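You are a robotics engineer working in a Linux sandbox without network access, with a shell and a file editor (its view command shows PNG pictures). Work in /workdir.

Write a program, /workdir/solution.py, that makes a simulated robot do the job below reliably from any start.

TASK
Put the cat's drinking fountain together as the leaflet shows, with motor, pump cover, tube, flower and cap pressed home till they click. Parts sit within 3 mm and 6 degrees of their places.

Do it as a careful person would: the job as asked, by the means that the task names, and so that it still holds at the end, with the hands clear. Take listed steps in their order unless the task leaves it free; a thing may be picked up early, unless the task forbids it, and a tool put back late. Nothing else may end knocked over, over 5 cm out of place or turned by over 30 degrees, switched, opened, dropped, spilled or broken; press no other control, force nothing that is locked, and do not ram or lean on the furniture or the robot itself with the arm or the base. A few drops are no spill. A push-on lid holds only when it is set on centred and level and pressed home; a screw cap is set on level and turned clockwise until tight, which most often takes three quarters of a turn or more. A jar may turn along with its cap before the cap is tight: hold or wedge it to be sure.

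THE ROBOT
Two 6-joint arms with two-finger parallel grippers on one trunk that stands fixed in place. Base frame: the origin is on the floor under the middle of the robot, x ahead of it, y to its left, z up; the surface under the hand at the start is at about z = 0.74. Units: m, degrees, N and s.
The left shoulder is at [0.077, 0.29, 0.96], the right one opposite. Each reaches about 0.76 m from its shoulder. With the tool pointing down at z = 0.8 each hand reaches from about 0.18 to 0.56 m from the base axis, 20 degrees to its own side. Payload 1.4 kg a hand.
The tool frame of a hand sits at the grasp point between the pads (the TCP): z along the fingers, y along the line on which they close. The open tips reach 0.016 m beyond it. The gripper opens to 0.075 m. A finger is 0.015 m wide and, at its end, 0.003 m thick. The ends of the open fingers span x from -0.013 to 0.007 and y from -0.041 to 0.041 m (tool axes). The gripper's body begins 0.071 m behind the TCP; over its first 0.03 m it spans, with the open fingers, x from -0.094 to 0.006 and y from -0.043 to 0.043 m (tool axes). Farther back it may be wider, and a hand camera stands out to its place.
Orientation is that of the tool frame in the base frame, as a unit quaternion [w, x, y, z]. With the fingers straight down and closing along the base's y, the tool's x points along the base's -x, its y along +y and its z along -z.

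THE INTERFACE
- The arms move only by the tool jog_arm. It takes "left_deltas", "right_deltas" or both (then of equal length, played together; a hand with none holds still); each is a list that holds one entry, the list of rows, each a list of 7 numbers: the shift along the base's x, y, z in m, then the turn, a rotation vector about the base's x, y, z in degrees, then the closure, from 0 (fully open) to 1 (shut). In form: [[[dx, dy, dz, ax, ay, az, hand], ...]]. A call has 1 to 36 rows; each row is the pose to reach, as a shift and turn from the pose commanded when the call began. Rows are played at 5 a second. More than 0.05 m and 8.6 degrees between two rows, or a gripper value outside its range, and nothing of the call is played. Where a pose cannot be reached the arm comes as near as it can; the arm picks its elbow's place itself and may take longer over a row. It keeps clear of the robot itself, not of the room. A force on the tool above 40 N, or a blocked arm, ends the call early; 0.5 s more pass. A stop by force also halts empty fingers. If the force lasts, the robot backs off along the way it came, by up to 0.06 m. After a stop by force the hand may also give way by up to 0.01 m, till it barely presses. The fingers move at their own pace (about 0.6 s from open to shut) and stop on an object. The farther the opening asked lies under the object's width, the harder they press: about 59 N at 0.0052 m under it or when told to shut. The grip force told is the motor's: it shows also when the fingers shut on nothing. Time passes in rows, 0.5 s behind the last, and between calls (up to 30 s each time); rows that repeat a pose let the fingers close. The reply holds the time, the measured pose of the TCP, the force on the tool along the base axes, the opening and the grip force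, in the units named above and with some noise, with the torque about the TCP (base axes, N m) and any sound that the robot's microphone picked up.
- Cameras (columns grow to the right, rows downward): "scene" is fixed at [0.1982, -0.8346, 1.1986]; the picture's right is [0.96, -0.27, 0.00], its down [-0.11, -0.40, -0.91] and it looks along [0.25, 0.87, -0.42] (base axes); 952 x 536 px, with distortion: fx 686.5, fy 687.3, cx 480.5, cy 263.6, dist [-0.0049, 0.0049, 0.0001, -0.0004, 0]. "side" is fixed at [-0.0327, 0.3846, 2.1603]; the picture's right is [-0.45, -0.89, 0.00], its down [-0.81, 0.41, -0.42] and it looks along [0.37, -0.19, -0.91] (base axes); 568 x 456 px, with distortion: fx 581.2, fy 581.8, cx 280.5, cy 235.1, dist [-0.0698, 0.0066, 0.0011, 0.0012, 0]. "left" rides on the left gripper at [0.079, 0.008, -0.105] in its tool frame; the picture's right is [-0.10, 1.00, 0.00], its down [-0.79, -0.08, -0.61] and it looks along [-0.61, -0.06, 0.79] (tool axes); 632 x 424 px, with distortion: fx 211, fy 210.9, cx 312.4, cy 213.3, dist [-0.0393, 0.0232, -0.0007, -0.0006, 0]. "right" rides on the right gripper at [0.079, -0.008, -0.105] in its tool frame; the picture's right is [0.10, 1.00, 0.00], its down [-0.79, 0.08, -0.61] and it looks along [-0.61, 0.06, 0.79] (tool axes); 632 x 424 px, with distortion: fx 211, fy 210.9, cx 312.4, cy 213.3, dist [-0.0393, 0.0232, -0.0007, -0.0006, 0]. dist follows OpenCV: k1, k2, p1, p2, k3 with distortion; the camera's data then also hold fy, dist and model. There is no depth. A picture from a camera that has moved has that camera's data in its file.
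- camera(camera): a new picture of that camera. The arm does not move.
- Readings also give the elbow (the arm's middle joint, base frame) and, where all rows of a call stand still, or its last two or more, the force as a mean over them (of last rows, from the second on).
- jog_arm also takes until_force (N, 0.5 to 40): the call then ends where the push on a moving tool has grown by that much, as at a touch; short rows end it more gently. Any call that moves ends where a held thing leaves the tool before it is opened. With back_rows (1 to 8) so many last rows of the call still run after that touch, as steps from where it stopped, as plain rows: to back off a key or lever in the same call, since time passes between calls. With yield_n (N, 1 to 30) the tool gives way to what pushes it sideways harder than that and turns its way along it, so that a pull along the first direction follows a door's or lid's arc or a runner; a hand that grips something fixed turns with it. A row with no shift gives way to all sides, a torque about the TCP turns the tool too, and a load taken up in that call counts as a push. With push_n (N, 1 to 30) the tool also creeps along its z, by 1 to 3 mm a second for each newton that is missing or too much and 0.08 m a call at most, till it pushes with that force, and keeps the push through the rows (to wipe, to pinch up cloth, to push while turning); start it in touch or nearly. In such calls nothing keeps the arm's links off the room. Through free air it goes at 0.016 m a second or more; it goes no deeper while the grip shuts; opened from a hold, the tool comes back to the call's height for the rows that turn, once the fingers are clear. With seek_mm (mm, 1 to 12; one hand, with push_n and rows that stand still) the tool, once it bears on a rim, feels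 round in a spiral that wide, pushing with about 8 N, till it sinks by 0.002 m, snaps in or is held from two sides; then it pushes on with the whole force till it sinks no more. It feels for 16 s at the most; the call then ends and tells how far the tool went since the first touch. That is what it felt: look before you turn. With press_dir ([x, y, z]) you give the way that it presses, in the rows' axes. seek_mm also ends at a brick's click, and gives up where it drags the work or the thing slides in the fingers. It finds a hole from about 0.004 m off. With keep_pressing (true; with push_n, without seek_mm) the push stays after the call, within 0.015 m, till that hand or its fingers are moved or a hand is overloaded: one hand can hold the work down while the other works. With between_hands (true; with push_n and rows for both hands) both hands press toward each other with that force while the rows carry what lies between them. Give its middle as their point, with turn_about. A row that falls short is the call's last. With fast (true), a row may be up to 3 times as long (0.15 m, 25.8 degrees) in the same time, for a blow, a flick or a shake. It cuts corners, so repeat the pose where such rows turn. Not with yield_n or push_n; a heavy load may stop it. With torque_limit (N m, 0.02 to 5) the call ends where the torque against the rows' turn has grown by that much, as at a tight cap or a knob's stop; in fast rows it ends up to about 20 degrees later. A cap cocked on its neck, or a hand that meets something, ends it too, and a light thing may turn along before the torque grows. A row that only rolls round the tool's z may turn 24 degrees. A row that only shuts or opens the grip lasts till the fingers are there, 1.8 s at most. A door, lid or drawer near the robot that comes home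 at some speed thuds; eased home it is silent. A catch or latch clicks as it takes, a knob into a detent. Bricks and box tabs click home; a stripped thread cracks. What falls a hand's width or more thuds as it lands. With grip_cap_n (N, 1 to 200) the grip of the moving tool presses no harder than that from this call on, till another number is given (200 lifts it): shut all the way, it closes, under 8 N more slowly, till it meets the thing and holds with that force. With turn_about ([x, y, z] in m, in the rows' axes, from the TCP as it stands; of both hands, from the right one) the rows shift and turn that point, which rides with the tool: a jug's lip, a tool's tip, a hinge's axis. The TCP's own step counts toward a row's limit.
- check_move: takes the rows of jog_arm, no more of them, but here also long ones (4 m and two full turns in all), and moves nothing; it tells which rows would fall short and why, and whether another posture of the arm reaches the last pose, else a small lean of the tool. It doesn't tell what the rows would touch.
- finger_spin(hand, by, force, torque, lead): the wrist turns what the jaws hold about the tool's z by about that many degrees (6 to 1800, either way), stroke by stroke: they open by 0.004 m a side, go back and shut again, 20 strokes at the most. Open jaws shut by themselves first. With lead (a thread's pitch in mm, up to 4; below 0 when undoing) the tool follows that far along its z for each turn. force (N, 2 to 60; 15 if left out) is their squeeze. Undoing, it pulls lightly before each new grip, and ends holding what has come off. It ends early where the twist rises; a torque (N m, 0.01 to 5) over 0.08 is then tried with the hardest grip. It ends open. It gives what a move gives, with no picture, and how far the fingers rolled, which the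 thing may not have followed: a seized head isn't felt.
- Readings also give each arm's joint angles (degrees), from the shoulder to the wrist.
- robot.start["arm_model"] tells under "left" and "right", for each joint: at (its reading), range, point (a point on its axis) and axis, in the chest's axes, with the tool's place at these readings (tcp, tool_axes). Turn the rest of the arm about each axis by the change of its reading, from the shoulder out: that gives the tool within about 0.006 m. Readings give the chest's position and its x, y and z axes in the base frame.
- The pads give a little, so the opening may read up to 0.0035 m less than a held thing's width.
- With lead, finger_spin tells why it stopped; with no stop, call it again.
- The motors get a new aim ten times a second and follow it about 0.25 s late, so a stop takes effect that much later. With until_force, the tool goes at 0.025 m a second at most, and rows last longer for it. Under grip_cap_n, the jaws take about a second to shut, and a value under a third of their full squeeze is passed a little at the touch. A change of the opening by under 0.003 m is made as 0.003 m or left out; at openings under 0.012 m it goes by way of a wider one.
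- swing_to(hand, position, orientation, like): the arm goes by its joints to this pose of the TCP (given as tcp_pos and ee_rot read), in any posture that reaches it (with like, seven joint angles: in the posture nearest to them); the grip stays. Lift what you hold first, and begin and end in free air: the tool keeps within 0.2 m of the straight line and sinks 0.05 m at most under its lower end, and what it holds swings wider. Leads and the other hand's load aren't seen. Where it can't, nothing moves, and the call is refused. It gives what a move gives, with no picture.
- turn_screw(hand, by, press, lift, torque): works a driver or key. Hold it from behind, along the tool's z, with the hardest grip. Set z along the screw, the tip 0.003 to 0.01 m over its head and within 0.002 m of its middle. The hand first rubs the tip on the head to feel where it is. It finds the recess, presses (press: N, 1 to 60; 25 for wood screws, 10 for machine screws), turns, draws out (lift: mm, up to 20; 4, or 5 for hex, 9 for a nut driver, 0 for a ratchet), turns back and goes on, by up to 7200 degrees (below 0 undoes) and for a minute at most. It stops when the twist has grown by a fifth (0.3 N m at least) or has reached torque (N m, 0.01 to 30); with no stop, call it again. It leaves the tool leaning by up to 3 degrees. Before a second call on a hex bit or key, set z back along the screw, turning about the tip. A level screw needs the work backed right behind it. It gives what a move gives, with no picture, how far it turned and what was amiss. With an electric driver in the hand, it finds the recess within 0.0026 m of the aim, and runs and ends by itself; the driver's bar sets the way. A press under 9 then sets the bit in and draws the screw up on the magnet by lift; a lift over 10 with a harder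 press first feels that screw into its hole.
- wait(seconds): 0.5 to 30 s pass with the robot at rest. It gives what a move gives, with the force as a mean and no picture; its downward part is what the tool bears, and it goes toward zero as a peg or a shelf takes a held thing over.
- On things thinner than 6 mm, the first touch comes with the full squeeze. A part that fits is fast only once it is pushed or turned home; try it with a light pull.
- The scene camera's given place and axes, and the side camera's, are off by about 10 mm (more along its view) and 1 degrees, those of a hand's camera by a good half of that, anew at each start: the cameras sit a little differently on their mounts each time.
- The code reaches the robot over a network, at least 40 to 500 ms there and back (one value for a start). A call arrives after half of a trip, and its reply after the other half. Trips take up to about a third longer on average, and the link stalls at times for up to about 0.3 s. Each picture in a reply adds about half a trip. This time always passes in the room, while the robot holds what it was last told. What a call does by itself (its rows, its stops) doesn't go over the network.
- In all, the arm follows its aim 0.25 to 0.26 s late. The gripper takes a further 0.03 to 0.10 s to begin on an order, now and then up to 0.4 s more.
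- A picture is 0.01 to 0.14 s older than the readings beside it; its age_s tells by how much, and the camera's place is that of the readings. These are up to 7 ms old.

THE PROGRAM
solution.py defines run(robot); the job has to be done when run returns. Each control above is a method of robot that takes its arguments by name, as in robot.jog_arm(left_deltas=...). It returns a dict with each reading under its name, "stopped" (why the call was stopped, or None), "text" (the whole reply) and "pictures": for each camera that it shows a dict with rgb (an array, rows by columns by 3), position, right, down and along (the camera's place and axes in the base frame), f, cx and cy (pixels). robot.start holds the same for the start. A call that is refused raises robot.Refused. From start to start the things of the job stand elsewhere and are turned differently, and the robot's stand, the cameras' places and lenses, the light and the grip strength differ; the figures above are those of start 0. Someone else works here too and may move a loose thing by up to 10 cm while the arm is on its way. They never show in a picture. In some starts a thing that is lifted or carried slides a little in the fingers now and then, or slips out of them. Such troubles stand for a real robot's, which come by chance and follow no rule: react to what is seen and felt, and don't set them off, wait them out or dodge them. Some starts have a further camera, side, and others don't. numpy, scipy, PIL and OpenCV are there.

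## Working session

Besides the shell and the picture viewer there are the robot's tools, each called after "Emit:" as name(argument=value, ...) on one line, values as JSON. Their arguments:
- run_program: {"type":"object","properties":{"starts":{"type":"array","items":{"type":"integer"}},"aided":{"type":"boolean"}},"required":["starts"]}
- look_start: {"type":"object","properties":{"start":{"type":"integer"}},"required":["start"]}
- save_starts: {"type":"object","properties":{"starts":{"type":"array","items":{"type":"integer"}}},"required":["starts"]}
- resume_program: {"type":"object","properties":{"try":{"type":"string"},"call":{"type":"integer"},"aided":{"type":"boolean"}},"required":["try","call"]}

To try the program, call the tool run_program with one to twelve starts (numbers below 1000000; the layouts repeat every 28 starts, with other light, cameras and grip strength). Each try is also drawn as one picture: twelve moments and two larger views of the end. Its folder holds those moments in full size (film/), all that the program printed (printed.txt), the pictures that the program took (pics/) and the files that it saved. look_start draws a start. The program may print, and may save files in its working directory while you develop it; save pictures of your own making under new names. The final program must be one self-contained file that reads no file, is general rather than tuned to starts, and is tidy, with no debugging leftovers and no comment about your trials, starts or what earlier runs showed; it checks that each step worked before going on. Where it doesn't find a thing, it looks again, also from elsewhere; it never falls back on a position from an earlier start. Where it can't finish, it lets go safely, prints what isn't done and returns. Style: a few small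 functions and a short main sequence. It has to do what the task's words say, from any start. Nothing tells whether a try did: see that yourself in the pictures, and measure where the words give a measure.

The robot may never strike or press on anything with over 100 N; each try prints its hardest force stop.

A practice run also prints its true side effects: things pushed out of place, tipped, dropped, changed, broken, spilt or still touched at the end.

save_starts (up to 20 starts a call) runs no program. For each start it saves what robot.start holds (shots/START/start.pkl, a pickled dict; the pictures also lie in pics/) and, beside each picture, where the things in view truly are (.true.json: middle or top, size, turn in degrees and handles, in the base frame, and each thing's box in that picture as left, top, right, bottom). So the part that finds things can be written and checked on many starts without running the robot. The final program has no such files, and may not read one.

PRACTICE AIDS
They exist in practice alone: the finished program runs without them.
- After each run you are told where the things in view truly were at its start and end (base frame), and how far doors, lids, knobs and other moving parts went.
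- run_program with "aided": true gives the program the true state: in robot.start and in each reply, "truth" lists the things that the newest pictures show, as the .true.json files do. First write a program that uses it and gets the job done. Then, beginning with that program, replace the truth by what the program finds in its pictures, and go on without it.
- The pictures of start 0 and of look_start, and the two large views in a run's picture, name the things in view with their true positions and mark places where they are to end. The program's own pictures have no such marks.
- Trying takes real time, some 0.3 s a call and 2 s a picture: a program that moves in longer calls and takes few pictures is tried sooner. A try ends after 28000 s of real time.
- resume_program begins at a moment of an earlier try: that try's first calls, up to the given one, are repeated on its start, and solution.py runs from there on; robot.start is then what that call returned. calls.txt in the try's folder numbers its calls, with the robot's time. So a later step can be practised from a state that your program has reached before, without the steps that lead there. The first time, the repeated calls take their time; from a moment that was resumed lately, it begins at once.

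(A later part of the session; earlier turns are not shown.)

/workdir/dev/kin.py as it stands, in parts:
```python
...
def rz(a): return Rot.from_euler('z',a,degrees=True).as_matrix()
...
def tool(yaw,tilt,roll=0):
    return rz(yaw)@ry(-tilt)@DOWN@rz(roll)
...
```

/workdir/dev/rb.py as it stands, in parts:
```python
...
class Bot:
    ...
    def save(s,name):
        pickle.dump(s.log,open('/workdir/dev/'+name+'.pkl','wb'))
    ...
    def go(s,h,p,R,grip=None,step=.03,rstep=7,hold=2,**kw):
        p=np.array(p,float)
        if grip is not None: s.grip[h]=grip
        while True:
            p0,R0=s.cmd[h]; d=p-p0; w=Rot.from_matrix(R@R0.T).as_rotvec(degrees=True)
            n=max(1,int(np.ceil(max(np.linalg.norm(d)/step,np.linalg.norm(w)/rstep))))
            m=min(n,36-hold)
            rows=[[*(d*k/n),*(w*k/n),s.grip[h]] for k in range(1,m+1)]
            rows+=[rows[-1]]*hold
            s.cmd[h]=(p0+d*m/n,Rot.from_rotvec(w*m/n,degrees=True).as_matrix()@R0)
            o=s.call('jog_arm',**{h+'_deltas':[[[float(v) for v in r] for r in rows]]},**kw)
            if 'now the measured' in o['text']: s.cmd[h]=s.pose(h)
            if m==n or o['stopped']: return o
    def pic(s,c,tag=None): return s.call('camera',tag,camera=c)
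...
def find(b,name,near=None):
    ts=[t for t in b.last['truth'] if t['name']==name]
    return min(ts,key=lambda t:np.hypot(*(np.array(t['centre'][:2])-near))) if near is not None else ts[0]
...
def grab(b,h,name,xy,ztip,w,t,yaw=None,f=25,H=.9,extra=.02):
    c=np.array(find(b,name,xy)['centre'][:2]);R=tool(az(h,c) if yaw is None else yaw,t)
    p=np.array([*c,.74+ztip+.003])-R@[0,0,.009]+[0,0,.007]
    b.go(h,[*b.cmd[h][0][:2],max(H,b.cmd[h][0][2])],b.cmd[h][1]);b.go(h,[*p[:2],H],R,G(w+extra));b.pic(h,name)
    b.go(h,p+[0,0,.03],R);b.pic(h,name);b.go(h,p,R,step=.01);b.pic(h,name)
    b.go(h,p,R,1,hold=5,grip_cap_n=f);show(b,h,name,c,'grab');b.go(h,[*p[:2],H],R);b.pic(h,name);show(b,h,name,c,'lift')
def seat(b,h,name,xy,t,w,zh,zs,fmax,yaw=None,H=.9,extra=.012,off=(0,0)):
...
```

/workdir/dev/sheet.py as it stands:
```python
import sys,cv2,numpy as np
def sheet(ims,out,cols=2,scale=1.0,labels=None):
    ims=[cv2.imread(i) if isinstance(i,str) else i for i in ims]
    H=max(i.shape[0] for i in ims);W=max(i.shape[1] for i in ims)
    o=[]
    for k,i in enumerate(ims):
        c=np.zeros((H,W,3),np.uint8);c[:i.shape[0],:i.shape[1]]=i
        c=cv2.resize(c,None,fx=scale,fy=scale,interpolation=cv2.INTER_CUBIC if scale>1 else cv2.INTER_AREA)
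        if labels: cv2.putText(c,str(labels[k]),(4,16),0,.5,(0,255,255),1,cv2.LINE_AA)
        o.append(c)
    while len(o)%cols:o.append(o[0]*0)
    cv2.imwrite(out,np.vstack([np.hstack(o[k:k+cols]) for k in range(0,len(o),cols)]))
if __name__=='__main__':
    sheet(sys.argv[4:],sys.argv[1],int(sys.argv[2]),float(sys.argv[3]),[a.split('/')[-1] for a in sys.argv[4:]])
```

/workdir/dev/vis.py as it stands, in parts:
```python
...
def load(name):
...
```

```bash
cd /workdir; sed -i "s/if 'now the measured' in o\['text'\]: s.cmd\[h\]=s.pose(h)/if 'now the measured' in o['text'] or 'out of reach' in o['text']: s.cmd[h]=s.pose(h);print('RESYNC',extra(o))/" dev/rb.py
cat > solution.py <<'EOF'
import sys,os
sys.path.insert(0,'/workdir/dev')
from rb import *
def run(robot):
    b=Bot(robot);h='left';xy=np.array([.445,.089]);H=.9
    try:
        b.pic('scene');b.go(h,[.40,.12,.93],tool(-28,15));b.pic(h)
        B=find(b,'fountain basin');Rb=rz(B['yaw'])[:2,:2]
        grab(b,h,'level float',(.42,-.116),.006,.026,28)
        seat(b,h,'level float',xy+Rb@[-.05,0],28,.026,.789,.781,-5,yaw=-60,H=.92,extra=.006)
        b.go(h,[.42,.3,.92],tool(0,15))
        grab(b,h,'filter holder',(.58,.44),.012,.028,25,yaw=10,f=40,H=.915)
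        b.go(h,[.45,.3,.915],tool(-4,25));b.pic(h,'filter holder');b.go(h,[.445,.2,.915],tool(-4,25));b.pic(h,'filter holder')
        y=find(b,'filter holder')['yaw'];d=(B['yaw']-y+45)%90-45;print('dyaw',d)
        seat(b,h,'filter holder',xy,25,.028,.871,.808,8,yaw=-4+d,H=.915)
        b.go(h,[.42,.2,.93],tool(-20,15));b.pic(h)
        for k,(f,s) in enumerate([((.287,.078),(-.038,.038)),((.31,-.049),(.038,-.038))]):
            grab(b,h,'carbon filter',f,.007,.042,10,H=.91)
            seat(b,h,'carbon filter',xy+Rb@s,10,.042,.812,.808,4,yaw=(-100,30)[k],H=.91,extra=.006)
        b.go(h,[.3,.45,.98],tool(20,0));h='right'
        b.go(h,[.42,-.2,.92],tool(20,20));b.pic(h)
        grab(b,h,'carbon filter',(.554,-.127),.007,.042,25,H=.905)
        seat(b,h,'carbon filter',xy+Rb@[-.038,-.038],25,.042,.812,.808,4,yaw=90,H=.905,extra=.006)
        grab(b,h,'drinking dish',(.618,-.317),.021,.028,30,yaw=-20,f=50,H=.92)
        b.go(h,[.45,-.2,.92],tool(20,30));b.pic(h,'drinking dish');b.go(h,[.445,-.05,.92],tool(35,30));b.pic(h,'drinking dish')
        y=find(b,'drinking dish')['yaw'];d=(B['yaw']-y+45)%90-45;print('dyaw',d)
        seat(b,h,'drinking dish',xy,30,.028,.856,.815,10,yaw=35+d,H=.92)
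        grab(b,h,'flower spout',(.417,-.323),.008,.054,28,f=60,H=.915)
        seat(b,h,'flower spout',xy,28,.054,.871,.857,30,H=.915)
        grab(b,h,'bubbler cap',(.361,-.201),.004,.022,30,f=60,H=.92)
        seat(b,h,'bubbler cap',xy,30,.022,.883,.876,30,H=.92)
        b.go(h,[.35,-.1,.95],tool(35,15));b.pic(h);b.pic('scene')
        for t in b.last['truth']:print(t)
    finally:
        b.save('e7')
EOF
```

```text
(no output)
```

Emit:
resume_program(try="009_start19", call=169, aided=true)

```text
start 19: the program crashed; ended at 242 s after 16 calls; force stops 2, the hardest at 43 N; side effects: none; picture: runs/010_start19/film.png
truly, at the start (base frame, m): fountain basin middle [0.445, 0.089, 0.775], turned -4.0 degrees; pump rotor middle [0.371, 0.234, 0.754], turned -170.0 degrees; pump sleeve middle [0.438, 0.402, 0.756], turned -19.0 degrees; level float middle [0.424, -0.116, 0.749], turned 100.0 degrees; mineral cartridge middle [0.414, -0.032, 0.761], turned -8.0 degrees; filter holder middle [0.582, 0.445, 0.753], turned -80.0 degrees; carbon filter middle [0.287, 0.078, 0.748], turned 94.0 degrees; carbon filter middle [0.554, -0.127, 0.748], turned -6.0 degrees; carbon filter middle [0.534, -0.041, 0.748], turned 85.0 degrees; carbon filter middle [0.31, -0.049, 0.748], turned 37.0 degrees; drinking dish middle [0.618, -0.317, 0.757], turned 148.0 degrees; pump motor middle [0.434, 0.244, 0.755], turned -6.0 degrees; pump cover middle [0.529, 0.218, 0.757], turned 18.0 degrees; riser tube middle [0.382, 0.503, 0.752], turned -115.0 degrees; flower spout middle [0.417, -0.323, 0.753], turned 77.0 degrees; bubbler cap middle [0.361, -0.201, 0.748], turned 173.0 degrees
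truly, at the end (base frame, m): fountain basin middle [0.445, 0.089, 0.775], turned -4.0 degrees; pump sleeve middle [0.445, 0.089, 0.771], turned -64.0 degrees; level float middle [0.439, -0.128, 0.749], turned 101.0 degrees; mineral cartridge middle [0.414, -0.032, 0.761], turned -8.0 degrees; filter holder middle [0.582, 0.445, 0.753], turned -80.0 degrees; carbon filter middle [0.287, 0.078, 0.748], turned 94.0 degrees; carbon filter middle [0.554, -0.127, 0.748], turned -6.0 degrees; carbon filter middle [0.534, -0.041, 0.748], turned 85.0 degrees; carbon filter middle [0.31, -0.049, 0.748], turned 37.0 degrees; drinking dish middle [0.618, -0.317, 0.757], turned 148.0 degrees; pump cover middle [0.445, 0.089, 0.789], turned -2.0 degrees; riser tube middle [0.445, 0.089, 0.832], turned 53.0 degrees; flower spout middle [0.417, -0.323, 0.753], turned 77.0 degrees; bubbler cap middle [0.361, -0.201, 0.748], turned 173.0 degrees; fountain leaflet middle [0.702, 0.066, 0.88], turned -88.0 degrees
RESYNC ['stopped in row 1 (left hand): the force on the tool passed its limit at 40 N (the readings are from after the stop); the commanded pose is now the measured one']
  grab     #11 tcp [0.422, -0.1317, 0.7866] tcp-cmd [0. 0. 0.] F [-4.21, 3.73, 22.68] w 0.013 | off [ 14. -12.] foot [0.74, 0.758] tilt 0 yaw 100.0 ['stopped in row 1 (left hand): the force on the tool passed its limit at 40 N (the readings are from after the stop); the commanded pose is now the measured one']
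  lift     #13 tcp [0.4182, -0.1114, 0.8962] tcp-cmd [-3.   1.4 -3.8] F [-0.92, 0.62, -0.57] w 0.0 | off [ 15. -12.] foot [0.74, 0.758] tilt 0 yaw 101.0 []
Traceback (most recent call last):
  File "solution.py", line 10, in run
    seat(b,h,'level float',xy+Rb@[-.05,0],28,.026,.789,.781,-5,yaw=-60,H=.92,extra=.006)
    ~~~~^^^^^^^^^^^^^^^^^^^^^^^^^^^^^^^^^^^^^^^^^^^^^^^^^^^^^^^^^^^^^^^^^^^^^^^^^^^^^^^^
  File "/workdir/dev/rb.py", line 86, in seat
    align(b,h,name,xy,R,zh,off,gaps=(.02,.004,.004))
    ~~~~~^^^^^^^^^^^^^^^^^^^^^^^^^^^^^^^^^^^^^^^^^^^
  File "/workdir/dev/rb.py", line 74, in align
    if np.linalg.norm(p-b.cmd[h][0])>.2: raise RuntimeError
                                         ^^^^^^^^^^^^^^^^^^
RuntimeError
```

```bash
cd /workdir; cut -c1-200 runs/010_start19/printed.txt | sed 's/tcp-cmd//;s/  */ /g'
```

```text
RESYNC ['stopped in row 1 (left hand): the force on the tool passed its limit at 40 N (the readings are from after the stop); the commanded pose is now the measured one']
 grab #11 tcp [0.422, -0.1317, 0.7866] [0. 0. 0.] F [-4.21, 3.73, 22.68] w 0.013 | off [ 14. -12.] foot [0.74, 0.758] tilt 0 yaw 100.0 ['stopped in row 1 (left hand): the force on the too
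 lift #13 tcp [0.4182, -0.1114, 0.8962] [-3. 1.4 -3.8] F [-0.92, 0.62, -0.57] w 0.0 | off [ 15. -12.] foot [0.74, 0.758] tilt 0 yaw 101.0 []
Traceback (most recent call last):
 File "solution.py", line 10, in run
 seat(b,h,'level float',xy+Rb@[-.05,0],28,.026,.789,.781,-5,yaw=-60,H=.92,extra=.006)
 ~~~~^^^^^^^^^^^^^^^^^^^^^^^^^^^^^^^^^^^^^^^^^^^^^^^^^^^^^^^^^^^^^^^^^^^^^^^^^^^^^^^^
 File "/workdir/dev/rb.py", line 86, in seat
 align(b,h,name,xy,R,zh,off,gaps=(.02,.004,.004))
 ~~~~~^^^^^^^^^^^^^^^^^^^^^^^^^^^^^^^^^^^^^^^^^^^
 File "/workdir/dev/rb.py", line 74, in align
 if np.linalg.norm(p-b.cmd[h][0])>.2: raise RuntimeError
 ^^^^^^^^^^^^^^^^^^
RuntimeError
```

```bash
cd /workdir; ls runs/010_start19/film runs/010_start19/pics | grep png; python dev/sheet.py v/a.png 2 1 $(ls runs/010_start19/pics/*left.png | head -5 | tail -4) $(ls runs/010_start19/film/*.png | tail -2); python - <<'EOF'
import pickle
L=pickle.load(open('/workdir/dev/e7.pkl','rb'))
for i,e in enumerate(L[:13]):
    o=e['o']
    if e['name']=='jog_arm': print(i,e['cmd']['left'][0].round(3),o['left_tcp_pos'],o['left_ft_force'],o['left_wrist_torque'],o['stopped'])
EOF
```

```text
00_148s.png
01_156s.png
02_165s.png
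03_175s.png
04_188s.png
05_198s.png
06_198s.png
07_208s.png
08_220s.png
09_222s.png
10_236s.png
11_242s.png
206_scene.png
208_left.png
211_left.png
213_left.png
215_left.png
219_left.png
222_left.png
2 [0.4  0.12 0.93] [0.3981, 0.1185, 0.9293] [1.1, -1.2, 0.9] [0.01, -0.01, 0.01] None
4 [0.4  0.12 0.93] [0.3981, 0.1185, 0.9293] [1.3, -0.6, 0.4] [0.05, 0.01, 0.0] None
5 [ 0.421 -0.113  0.9  ] [0.4205, -0.1147, 0.9023] [-2.5, 1.9, 0.6] [-0.01, 0.0, -0.01] None
7 [ 0.421 -0.113  0.794] [0.421, -0.1139, 0.7966] [0.0, -0.8, 0.7] [0.03, -0.03, -0.01] None
9 [ 0.421 -0.113  0.764] [0.4207, -0.1189, 0.7815] [-2.5, 5.2, 24.6] [-0.15, 0.54, -0.13] None
11 [ 0.421 -0.113  0.764] [0.422, -0.1317, 0.7866] [1.4, 0.0, 6.9] [-0.05, 0.11, 0.03] stopped in row 1 (left hand): the force on the tool passed its limit at 40 N (the readings are from after the stop); the commanded pose is now the measured one
12 [ 0.421 -0.113  0.9  ] [0.4182, -0.1114, 0.8962] [0.3, -0.2, -0.8] [-0.06, 0.0, 0.01] None
```

View /workdir/v/a.png

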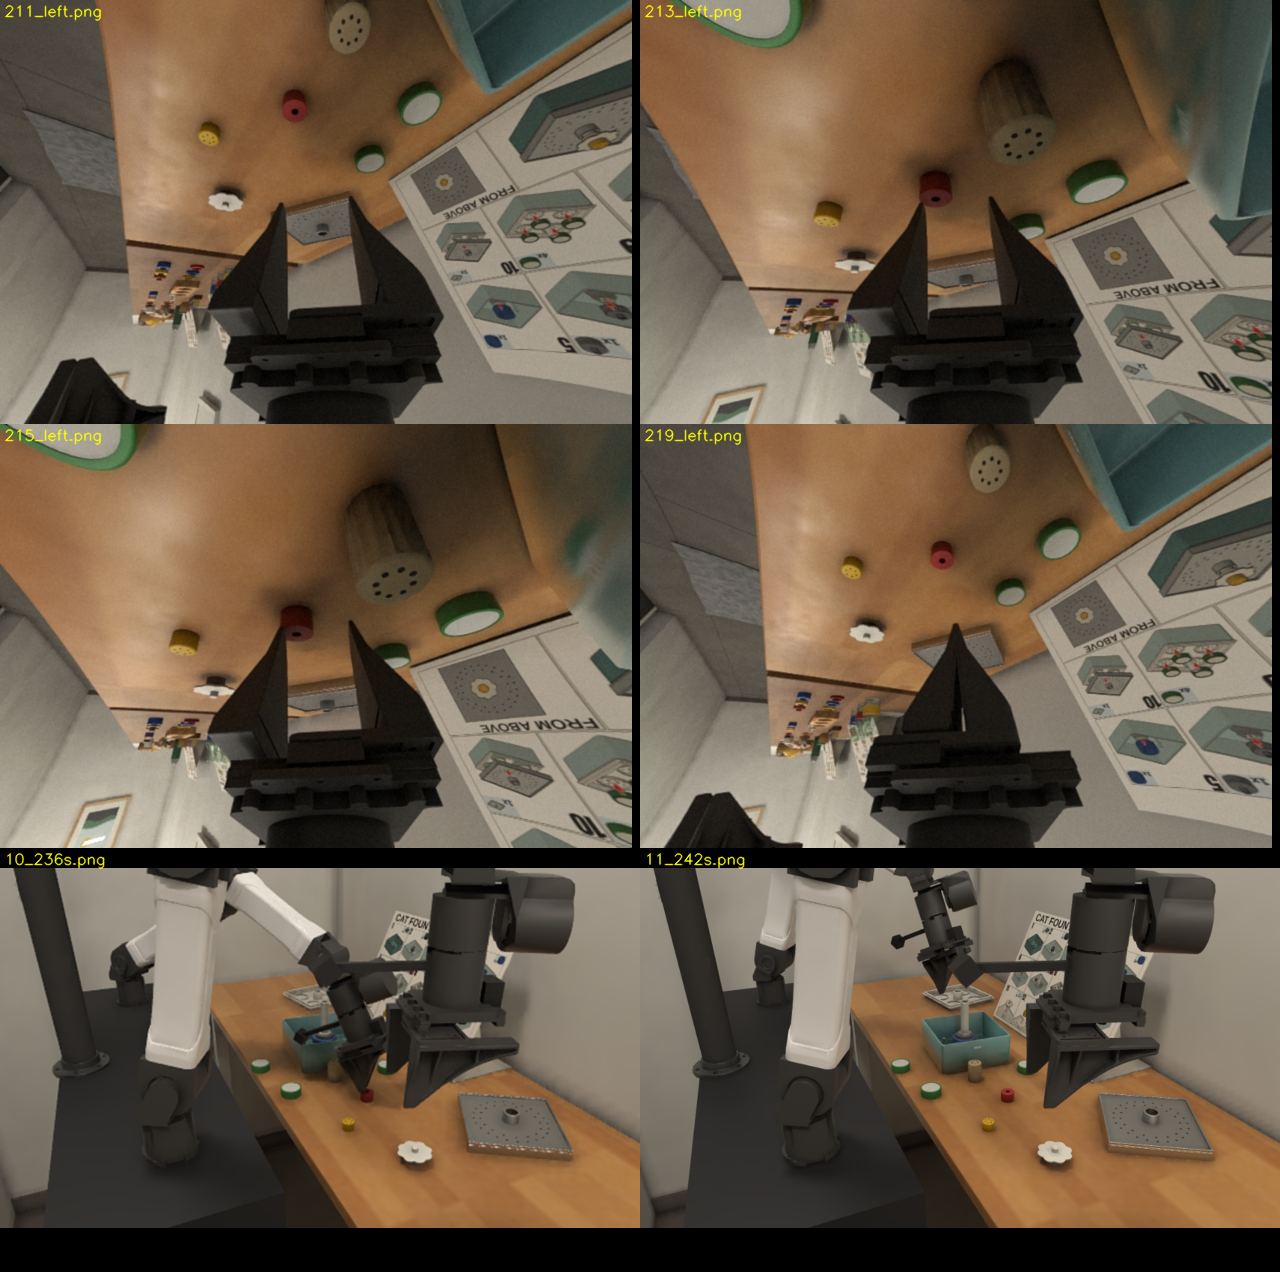

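```bash
mkdir -p /workdir/src && cd /workdir/src && cat > a_geometry.py <<'EOF'
"""Put the cat's drinking fountain together, step by step as its leaflet shows.

The hand cameras find each part by colour and outline. The arms' readings are some millimetres
off, so every grasp and every insertion is aimed from pictures that show the part together with
the fingers or with its seat. Lengths are in millimetres and poses are 4 x 4 matrices.
"""
from collections import namedtuple
from dataclasses import dataclass

import cv2
import numpy as np
from numpy.linalg import inv, norm
from scipy import ndimage
from scipy.sparse.csgraph import dijkstra
from scipy.spatial.transform import Rotation

TABLE = 740.0


class Trouble(Exception):
    """A step did not work."""


# ---------------------------------------------------------------- poses

def shift(x=0.0, y=0.0, z=0.0):
    pose = np.eye(4)
    pose[:3, 3] = x, y, z
    return pose


def turn(axis, degrees):
    """The turn about an axis ('x', 'y' or 'z'), or one for each of many angles."""
    angle = np.radians(degrees)
    i, j = {'x': (1, 2), 'y': (2, 0), 'z': (0, 1)}[axis]
    pose = np.tile(np.eye(4), np.shape(angle) + (1, 1))
    pose[..., i, i] = pose[..., j, j] = np.cos(angle)
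    pose[..., j, i], pose[..., i, j] = np.sin(angle), -np.sin(angle)
    return pose


def twist(step, pivot):
    """The motion that turns about a pivot by step[3:] (a rotation vector, degrees), then shifts by step[:3]."""
    pose = shift(*(pivot + step[:3]))
    pose[:3, :3] = Rotation.from_rotvec(step[3:], degrees=True).as_matrix()
    return pose @ shift(*-pivot)


def step_between(start, end):
    """The shift and the turn (a rotation vector, degrees) that lead from one pose to another."""
    rotation = Rotation.from_matrix(end[:3, :3] @ start[:3, :3].T)
    return np.r_[end[:3, 3] - start[:3, 3], rotation.as_rotvec(degrees=True)]


def apply(pose, points):
    return points @ np.swapaxes(pose[..., :3, :3], -1, -2) + (pose[:3, 3] if pose.ndim == 2 else pose[..., None, :3, 3])


def unit(vectors):
    return vectors / (norm(vectors, axis=-1, keepdims=True) + 1e-12)


def angle_of(y, x):
    return np.degrees(np.arctan2(y, x))


def pointing(heading, lean):
    """The tool's orientation: fingers down, leaning forward along a heading, closing level."""
    return turn('z', heading) @ turn('y', 180.0 - np.asarray(lean))


EOF
cat > b_parts.py <<'EOF'
# ---------------------------------------------------------------- the parts

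# A solid is a ring or a square frame; a rim is an edge that shows in pictures. A rim's side is
# +1 where the face inside it is the brighter one, -1 where the face outside is, else 0.
Solid = namedtuple('Solid', 'colour inner outer low high x y square', defaults=(0, 0, False))
Rim = namedtuple('Rim', 'radius height side x y shape', defaults=(0, 0, 0, 'round'))


@dataclass(frozen=True, eq=False)
class Kind:
    name: str
    solids: list
    rims: list
    width: float = 0        # across the place where it is gripped
    grip: float = 0         # height of that place
    mouth: float = 0        # height of its foot over the table when it meets its seat
    home: float = 0         # the same when it is home
    seats: tuple = ((0, 0),)
    clicks: bool = False

    @property
    def radius(self):
        return max(solid.outer for solid in self.solids)

    @property
    def height(self):
        return max(solid.high for solid in self.solids)

    @property
    def square(self):
        return self.solids[0].square


CORNERS = ((38, 38), (-38, 38), (-38, -38), (38, -38))
BASIN = Kind(
    'basin',
    [Solid('teal', 75.8, 79.5, 0, 69.5, square=True), Solid('teal', 0, 79.5, 0, 8, square=True),
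     Solid('teal', 20.6, 24.5, 7, 14.3), Solid('teal', 14.9, 17.9, 7, 16.3, 50), Solid('teal', 0, 2.9, 7, 48, -50)],
    [Rim(79.5, 1, shape='square'), Rim(77.3, 68, shape='bead'), Rim(21, 12.7, -1), Rim(24.5, 14, 1),
     Rim(24.5, 8, -1), Rim(20.6, 8, 1), Rim(14.9, 16.3, -1, 50), Rim(17.9, 16.3, 1, 50), Rim(17.9, 8, -1, 50),
     Rim(14.9, 8, 1, 50), Rim(2.9, 48, 1, -50)],
    width=4, grip=58)
MOTOR = Kind(
    'motor', [Solid('black', 6.9, 20, 0, 24), Solid('black', 6.9, 16.5, 23, 30)],
    [Rim(19.8, .7), Rim(20, 24), Rim(16.5, 29.5), Rim(6.9, 29.5, -1)],
    width=40, grip=21, mouth=14.5, home=8, clicks=True)
ROTOR = Kind(
    'rotor', [Solid('white', 0, 11.5, 16.5, 29), Solid('black', 0, 6, 0, 17)],
    [Rim(6, 0), Rim(11.5, 16.5, 1), Rim(11.5, 29, 1, shape='blades')],
    width=23, grip=28, mouth=38, home=20.5)
COVER = Kind(
    'pump cover', [Solid('grey', 0, 20, 0, 22), Solid('grey', 3.2, 6, 21, 34)],
    [Rim(20, .3), Rim(19.8, 22), Rim(6, 22.3, -1), Rim(5.7, 33.4), Rim(3.2, 34, -1)],
    width=40, grip=16, mouth=49.5, home=32, clicks=True)
SLEEVE = Kind(
    'sleeve', [Solid('blue', 20.6, 28, 0, 32)],
    [Rim(28, .4), Rim(27.8, 32), Rim(20.6, 32, -1)],
    width=56, grip=25, mouth=54, home=14.8)
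TUBE = Kind(
    'tube', [Solid('white', 6.3, 9, 2, 76), Solid('white', 6.3, 14, 0, 3)],
    [Rim(14, 0), Rim(14, 3), Rim(9, 75.3), Rim(6.3, 76), Rim(7.2, 0)],
    width=18, grip=58, mouth=66, home=54, clicks=True)
CARTRIDGE = Kind(
    'cartridge', [Solid('beige', 0, 14, 0, 42)],
    [Rim(14, 1), Rim(13.7, 41.5)],
    width=28, grip=37, mouth=16.3, home=8, seats=((50, 0),))
FLOAT = Kind(
    'float', [Solid('red', 3.6, 12.9, 0, 18)],
    [Rim(12.8, 0), Rim(12.9, 18), Rim(3.6, 18, -1)],
    width=26, grip=14, mouth=48, home=8, seats=((-50, 0),))
HOLDER = Kind(
    'filter holder',
    [Solid('white', 70.5, 75.4, 0, 18, square=True), Solid('white', 75, 80, 6, 9, square=True),
     Solid('white', 0, 75, 0, 3, square=True), Solid('white', 10, 14, 2, 26.6)]
    + [Solid('white', 21.6, 24.5, 2, 7, x, y) for x, y in CORNERS],
    [Rim(80, 9, shape='square'), Rim(75.4, 18, 1, shape='square'), Rim(70.5, 18, -1, shape='square'),
     Rim(10, 26.6, -1), Rim(14, 26.6, 1), Rim(14, 3, -1)]
    + [Rim(radius, 7, side, x, y) for x, y in CORNERS for radius, side in ((21.6, -1), (24.5, 1))],
    width=28, grip=20, mouth=130, home=64)
FILTER = Kind(
    'filter', [Solid('white', 0, 17.8, 15, 16.7), Solid('green', 0, 20.6, 0, 16.6)],
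    [Rim(20.6, .8), Rim(20.6, 16.6), Rim(17.8, 16.7, 1)],
    width=42, grip=14.5, mouth=71, home=67, seats=CORNERS)
DISH = Kind(
    'dish',
    [Solid('steel', 78, 80, 0, 21, square=True), Solid('steel', 0, 80, 0, 17.7, square=True),
     Solid('steel', 10, 14, 17, 35)],
    [Rim(80, 21, shape='square'), Rim(78, 21, shape='square'), Rim(80, 0, shape='square'),
     Rim(10, 35.3, -1), Rim(14, 35), Rim(14, 17.8)],
    width=28, grip=30, mouth=115, home=74)
FLOWER = Kind(
    'flower', [Solid('white', 0, 26.5, 15, 18.6), Solid('white', 0, 13.3, 0, 16), Solid('white', 0, 5.35, 18, 26.7)],
    [Rim(28, 18.6, shape='petals'), Rim(5.35, 26.7), Rim(5.35, 18.8, -1), Rim(13.3, 0)],
    width=54, grip=17, mouth=130, home=115, clicks=True)
CAP = Kind(
    'cap', [Solid('yellow', 0, 11, 0, 15.5)],
    [Rim(11, 0), Rim(10.8, 15.2)],
    width=22, grip=12.5, mouth=142, home=134, clicks=True)
STEPS = [MOTOR, ROTOR, COVER, SLEEVE, TUBE, CARTRIDGE, FLOAT, HOLDER] + [FILTER] * 4 + [DISH, FLOWER, CAP]


@dataclass(eq=False)
class Thing:
    kind: Kind
    pose: np.ndarray        # of the middle of its foot, z along its axis

    @property
    def middle(self):
        return apply(self.pose, np.array([0, 0, self.kind.height / 2]))


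def spread(solid, flat):
    """How far points (x, y) lie from a solid's axis, in its own sense: round or square."""
    x, y = flat[..., 0] - solid.x, flat[..., 1] - solid.y
    return np.maximum(abs(x), abs(y)) if solid.square else np.hypot(x, y)


def hits(solid, points, eye, slack):
    """Which lines of sight from the points to the eye pass through the solid, shrunk by slack."""
    way = eye - points
    way = np.where(abs(way) < 1e-6, 1e-6, way)
    reach = solid.outer - slack
    a = ([solid.x - reach, solid.y - reach, solid.low + slack] - points) / way
    b = ([solid.x + reach, solid.y + reach, solid.high - slack] - points) / way
    first, last = np.maximum(np.minimum(a, b).max(1), 0), np.minimum(np.maximum(a, b).min(1), 1)
    nearest = (([solid.x, solid.y] - points[:, :2]) * way[:, :2]).sum(1) / (way[:, :2] ** 2).sum(1)
    at_first, at_last, at_nearest = (spread(solid, points + way * t[:, None])
                                     for t in (first, last, np.clip(nearest, first, last)))
    inside_hole = np.maximum(at_first, at_last) < solid.inner + slack if solid.inner else False
    return (last > first) & (solid.square | (at_nearest < reach)) & ~np.asarray(inside_hole)


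def rim_points(rim, eye):
    """Points along a rim with their outward directions."""
    radius, spacing = rim.radius, 2.5
    if rim.shape in ('square', 'bead'):
        along = np.arange(10 - radius, radius - 9, 2 * spacing)
        outward, sides = np.tile([1.0, 0, 0], (len(along), 1)), 4
        points = np.c_[np.full(len(along), radius), along, 0 * along]
    elif rim.shape == 'petals':
        arc = np.radians(np.arange(-40, 41, 16))
        outward, sides = np.c_[np.cos(arc), np.sin(arc), 0 * arc], 8
        points = 10 * outward + [radius - 10, 0, 0]
    elif rim.shape == 'blades':
        along, face = np.tile([5.5, 7, 8.5, 10], 2), np.repeat([1.0, -1], 4)
        outward, sides = np.c_[0 * face, face, 0 * face], 8
        points = np.c_[along, .7 * face, 0 * face]
    else:
        outward, sides = np.array([[1.0, 0, 0]]), max(12, int(2 * np.pi * radius / spacing))
        points = radius * outward
    turns = turn('z', np.arange(sides) * 360 / sides)
    points = apply(turns, points).reshape(-1, 3) + [rim.x, rim.y, rim.height]
    outward = apply(turns, outward).reshape(-1, 3)
    along = np.cross([0, 0, 1], outward)
    if rim.shape == 'bead':
        upward = unit(np.cross(along, eye - points))
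        points = points + 1.8 * upward * np.sign(upward[:, 2:])
    return points, along, outward, np.full(len(points), rim.side)


def flank_points(solid, eye):
    """Points along the two lines where a round solid's wall turns away from the eye."""
    toward = eye[:2] - [solid.x, solid.y]
    heights = np.arange(solid.low + 2.5, solid.high - 1, 1.8)
    if solid.square or norm(toward) < 1.2 * solid.outer or len(heights) < 4:
        heights = heights[:0]
    spread_by = np.arccos(min(1, solid.outer / (norm(toward) + 1e-9)))
    arc = np.repeat(np.arctan2(toward[1], toward[0]) + np.array([spread_by, -spread_by]), len(heights))
    outward = np.c_[np.cos(arc), np.sin(arc), 0 * arc]
    points = solid.outer * outward + np.c_[solid.x + 0 * arc, solid.y + 0 * arc, np.tile(heights, 2)]
    return points, 0 * points + [0, 0, 1], outward, 0 * arc


def edge_points(thing, eye):
    """A thing's edges as seen from the eye: points, directions along and outward, bright sides."""
    eye = apply(inv(thing.pose), eye)
    pieces = ([rim_points(rim, eye) for rim in thing.kind.rims]
              + [flank_points(solid, eye) for solid in thing.kind.solids])
    points, along, outward, side = map(np.concatenate, zip(*pieces))
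    axes = thing.pose[:3, :3].T
    return apply(thing.pose, points), along @ axes, outward @ axes, side


def hidden(points, eye, things, owner=None):
    """Which points the things hide from the eye."""
    behind = np.zeros(len(points), bool)
    rays = unit(points - eye)
    for thing in things:
        near = norm(np.cross(rays, thing.middle - eye), axis=1) < 1.5 * thing.kind.radius + thing.kind.height / 2
        if near.any():
            frame = inv(thing.pose)
            for solid in thing.kind.solids:
                behind[near] |= hits(solid, apply(frame, points[near]), apply(frame, eye), .6 if thing is owner else -.5)
    return behind


EOF
cd /workdir/dev && cat > lab.py <<'EOF'
# offline helpers
import sys,glob,pickle,types,numpy as np,cv2
def build():
    src=''.join(open(f).read() for f in sorted(glob.glob('/workdir/src/[a-z]_*.py')))
    open('/workdir/dev/fountain.py','w').write(src);return src
if __name__=='__main__': build()
EOF
```

```text
(no output)
```

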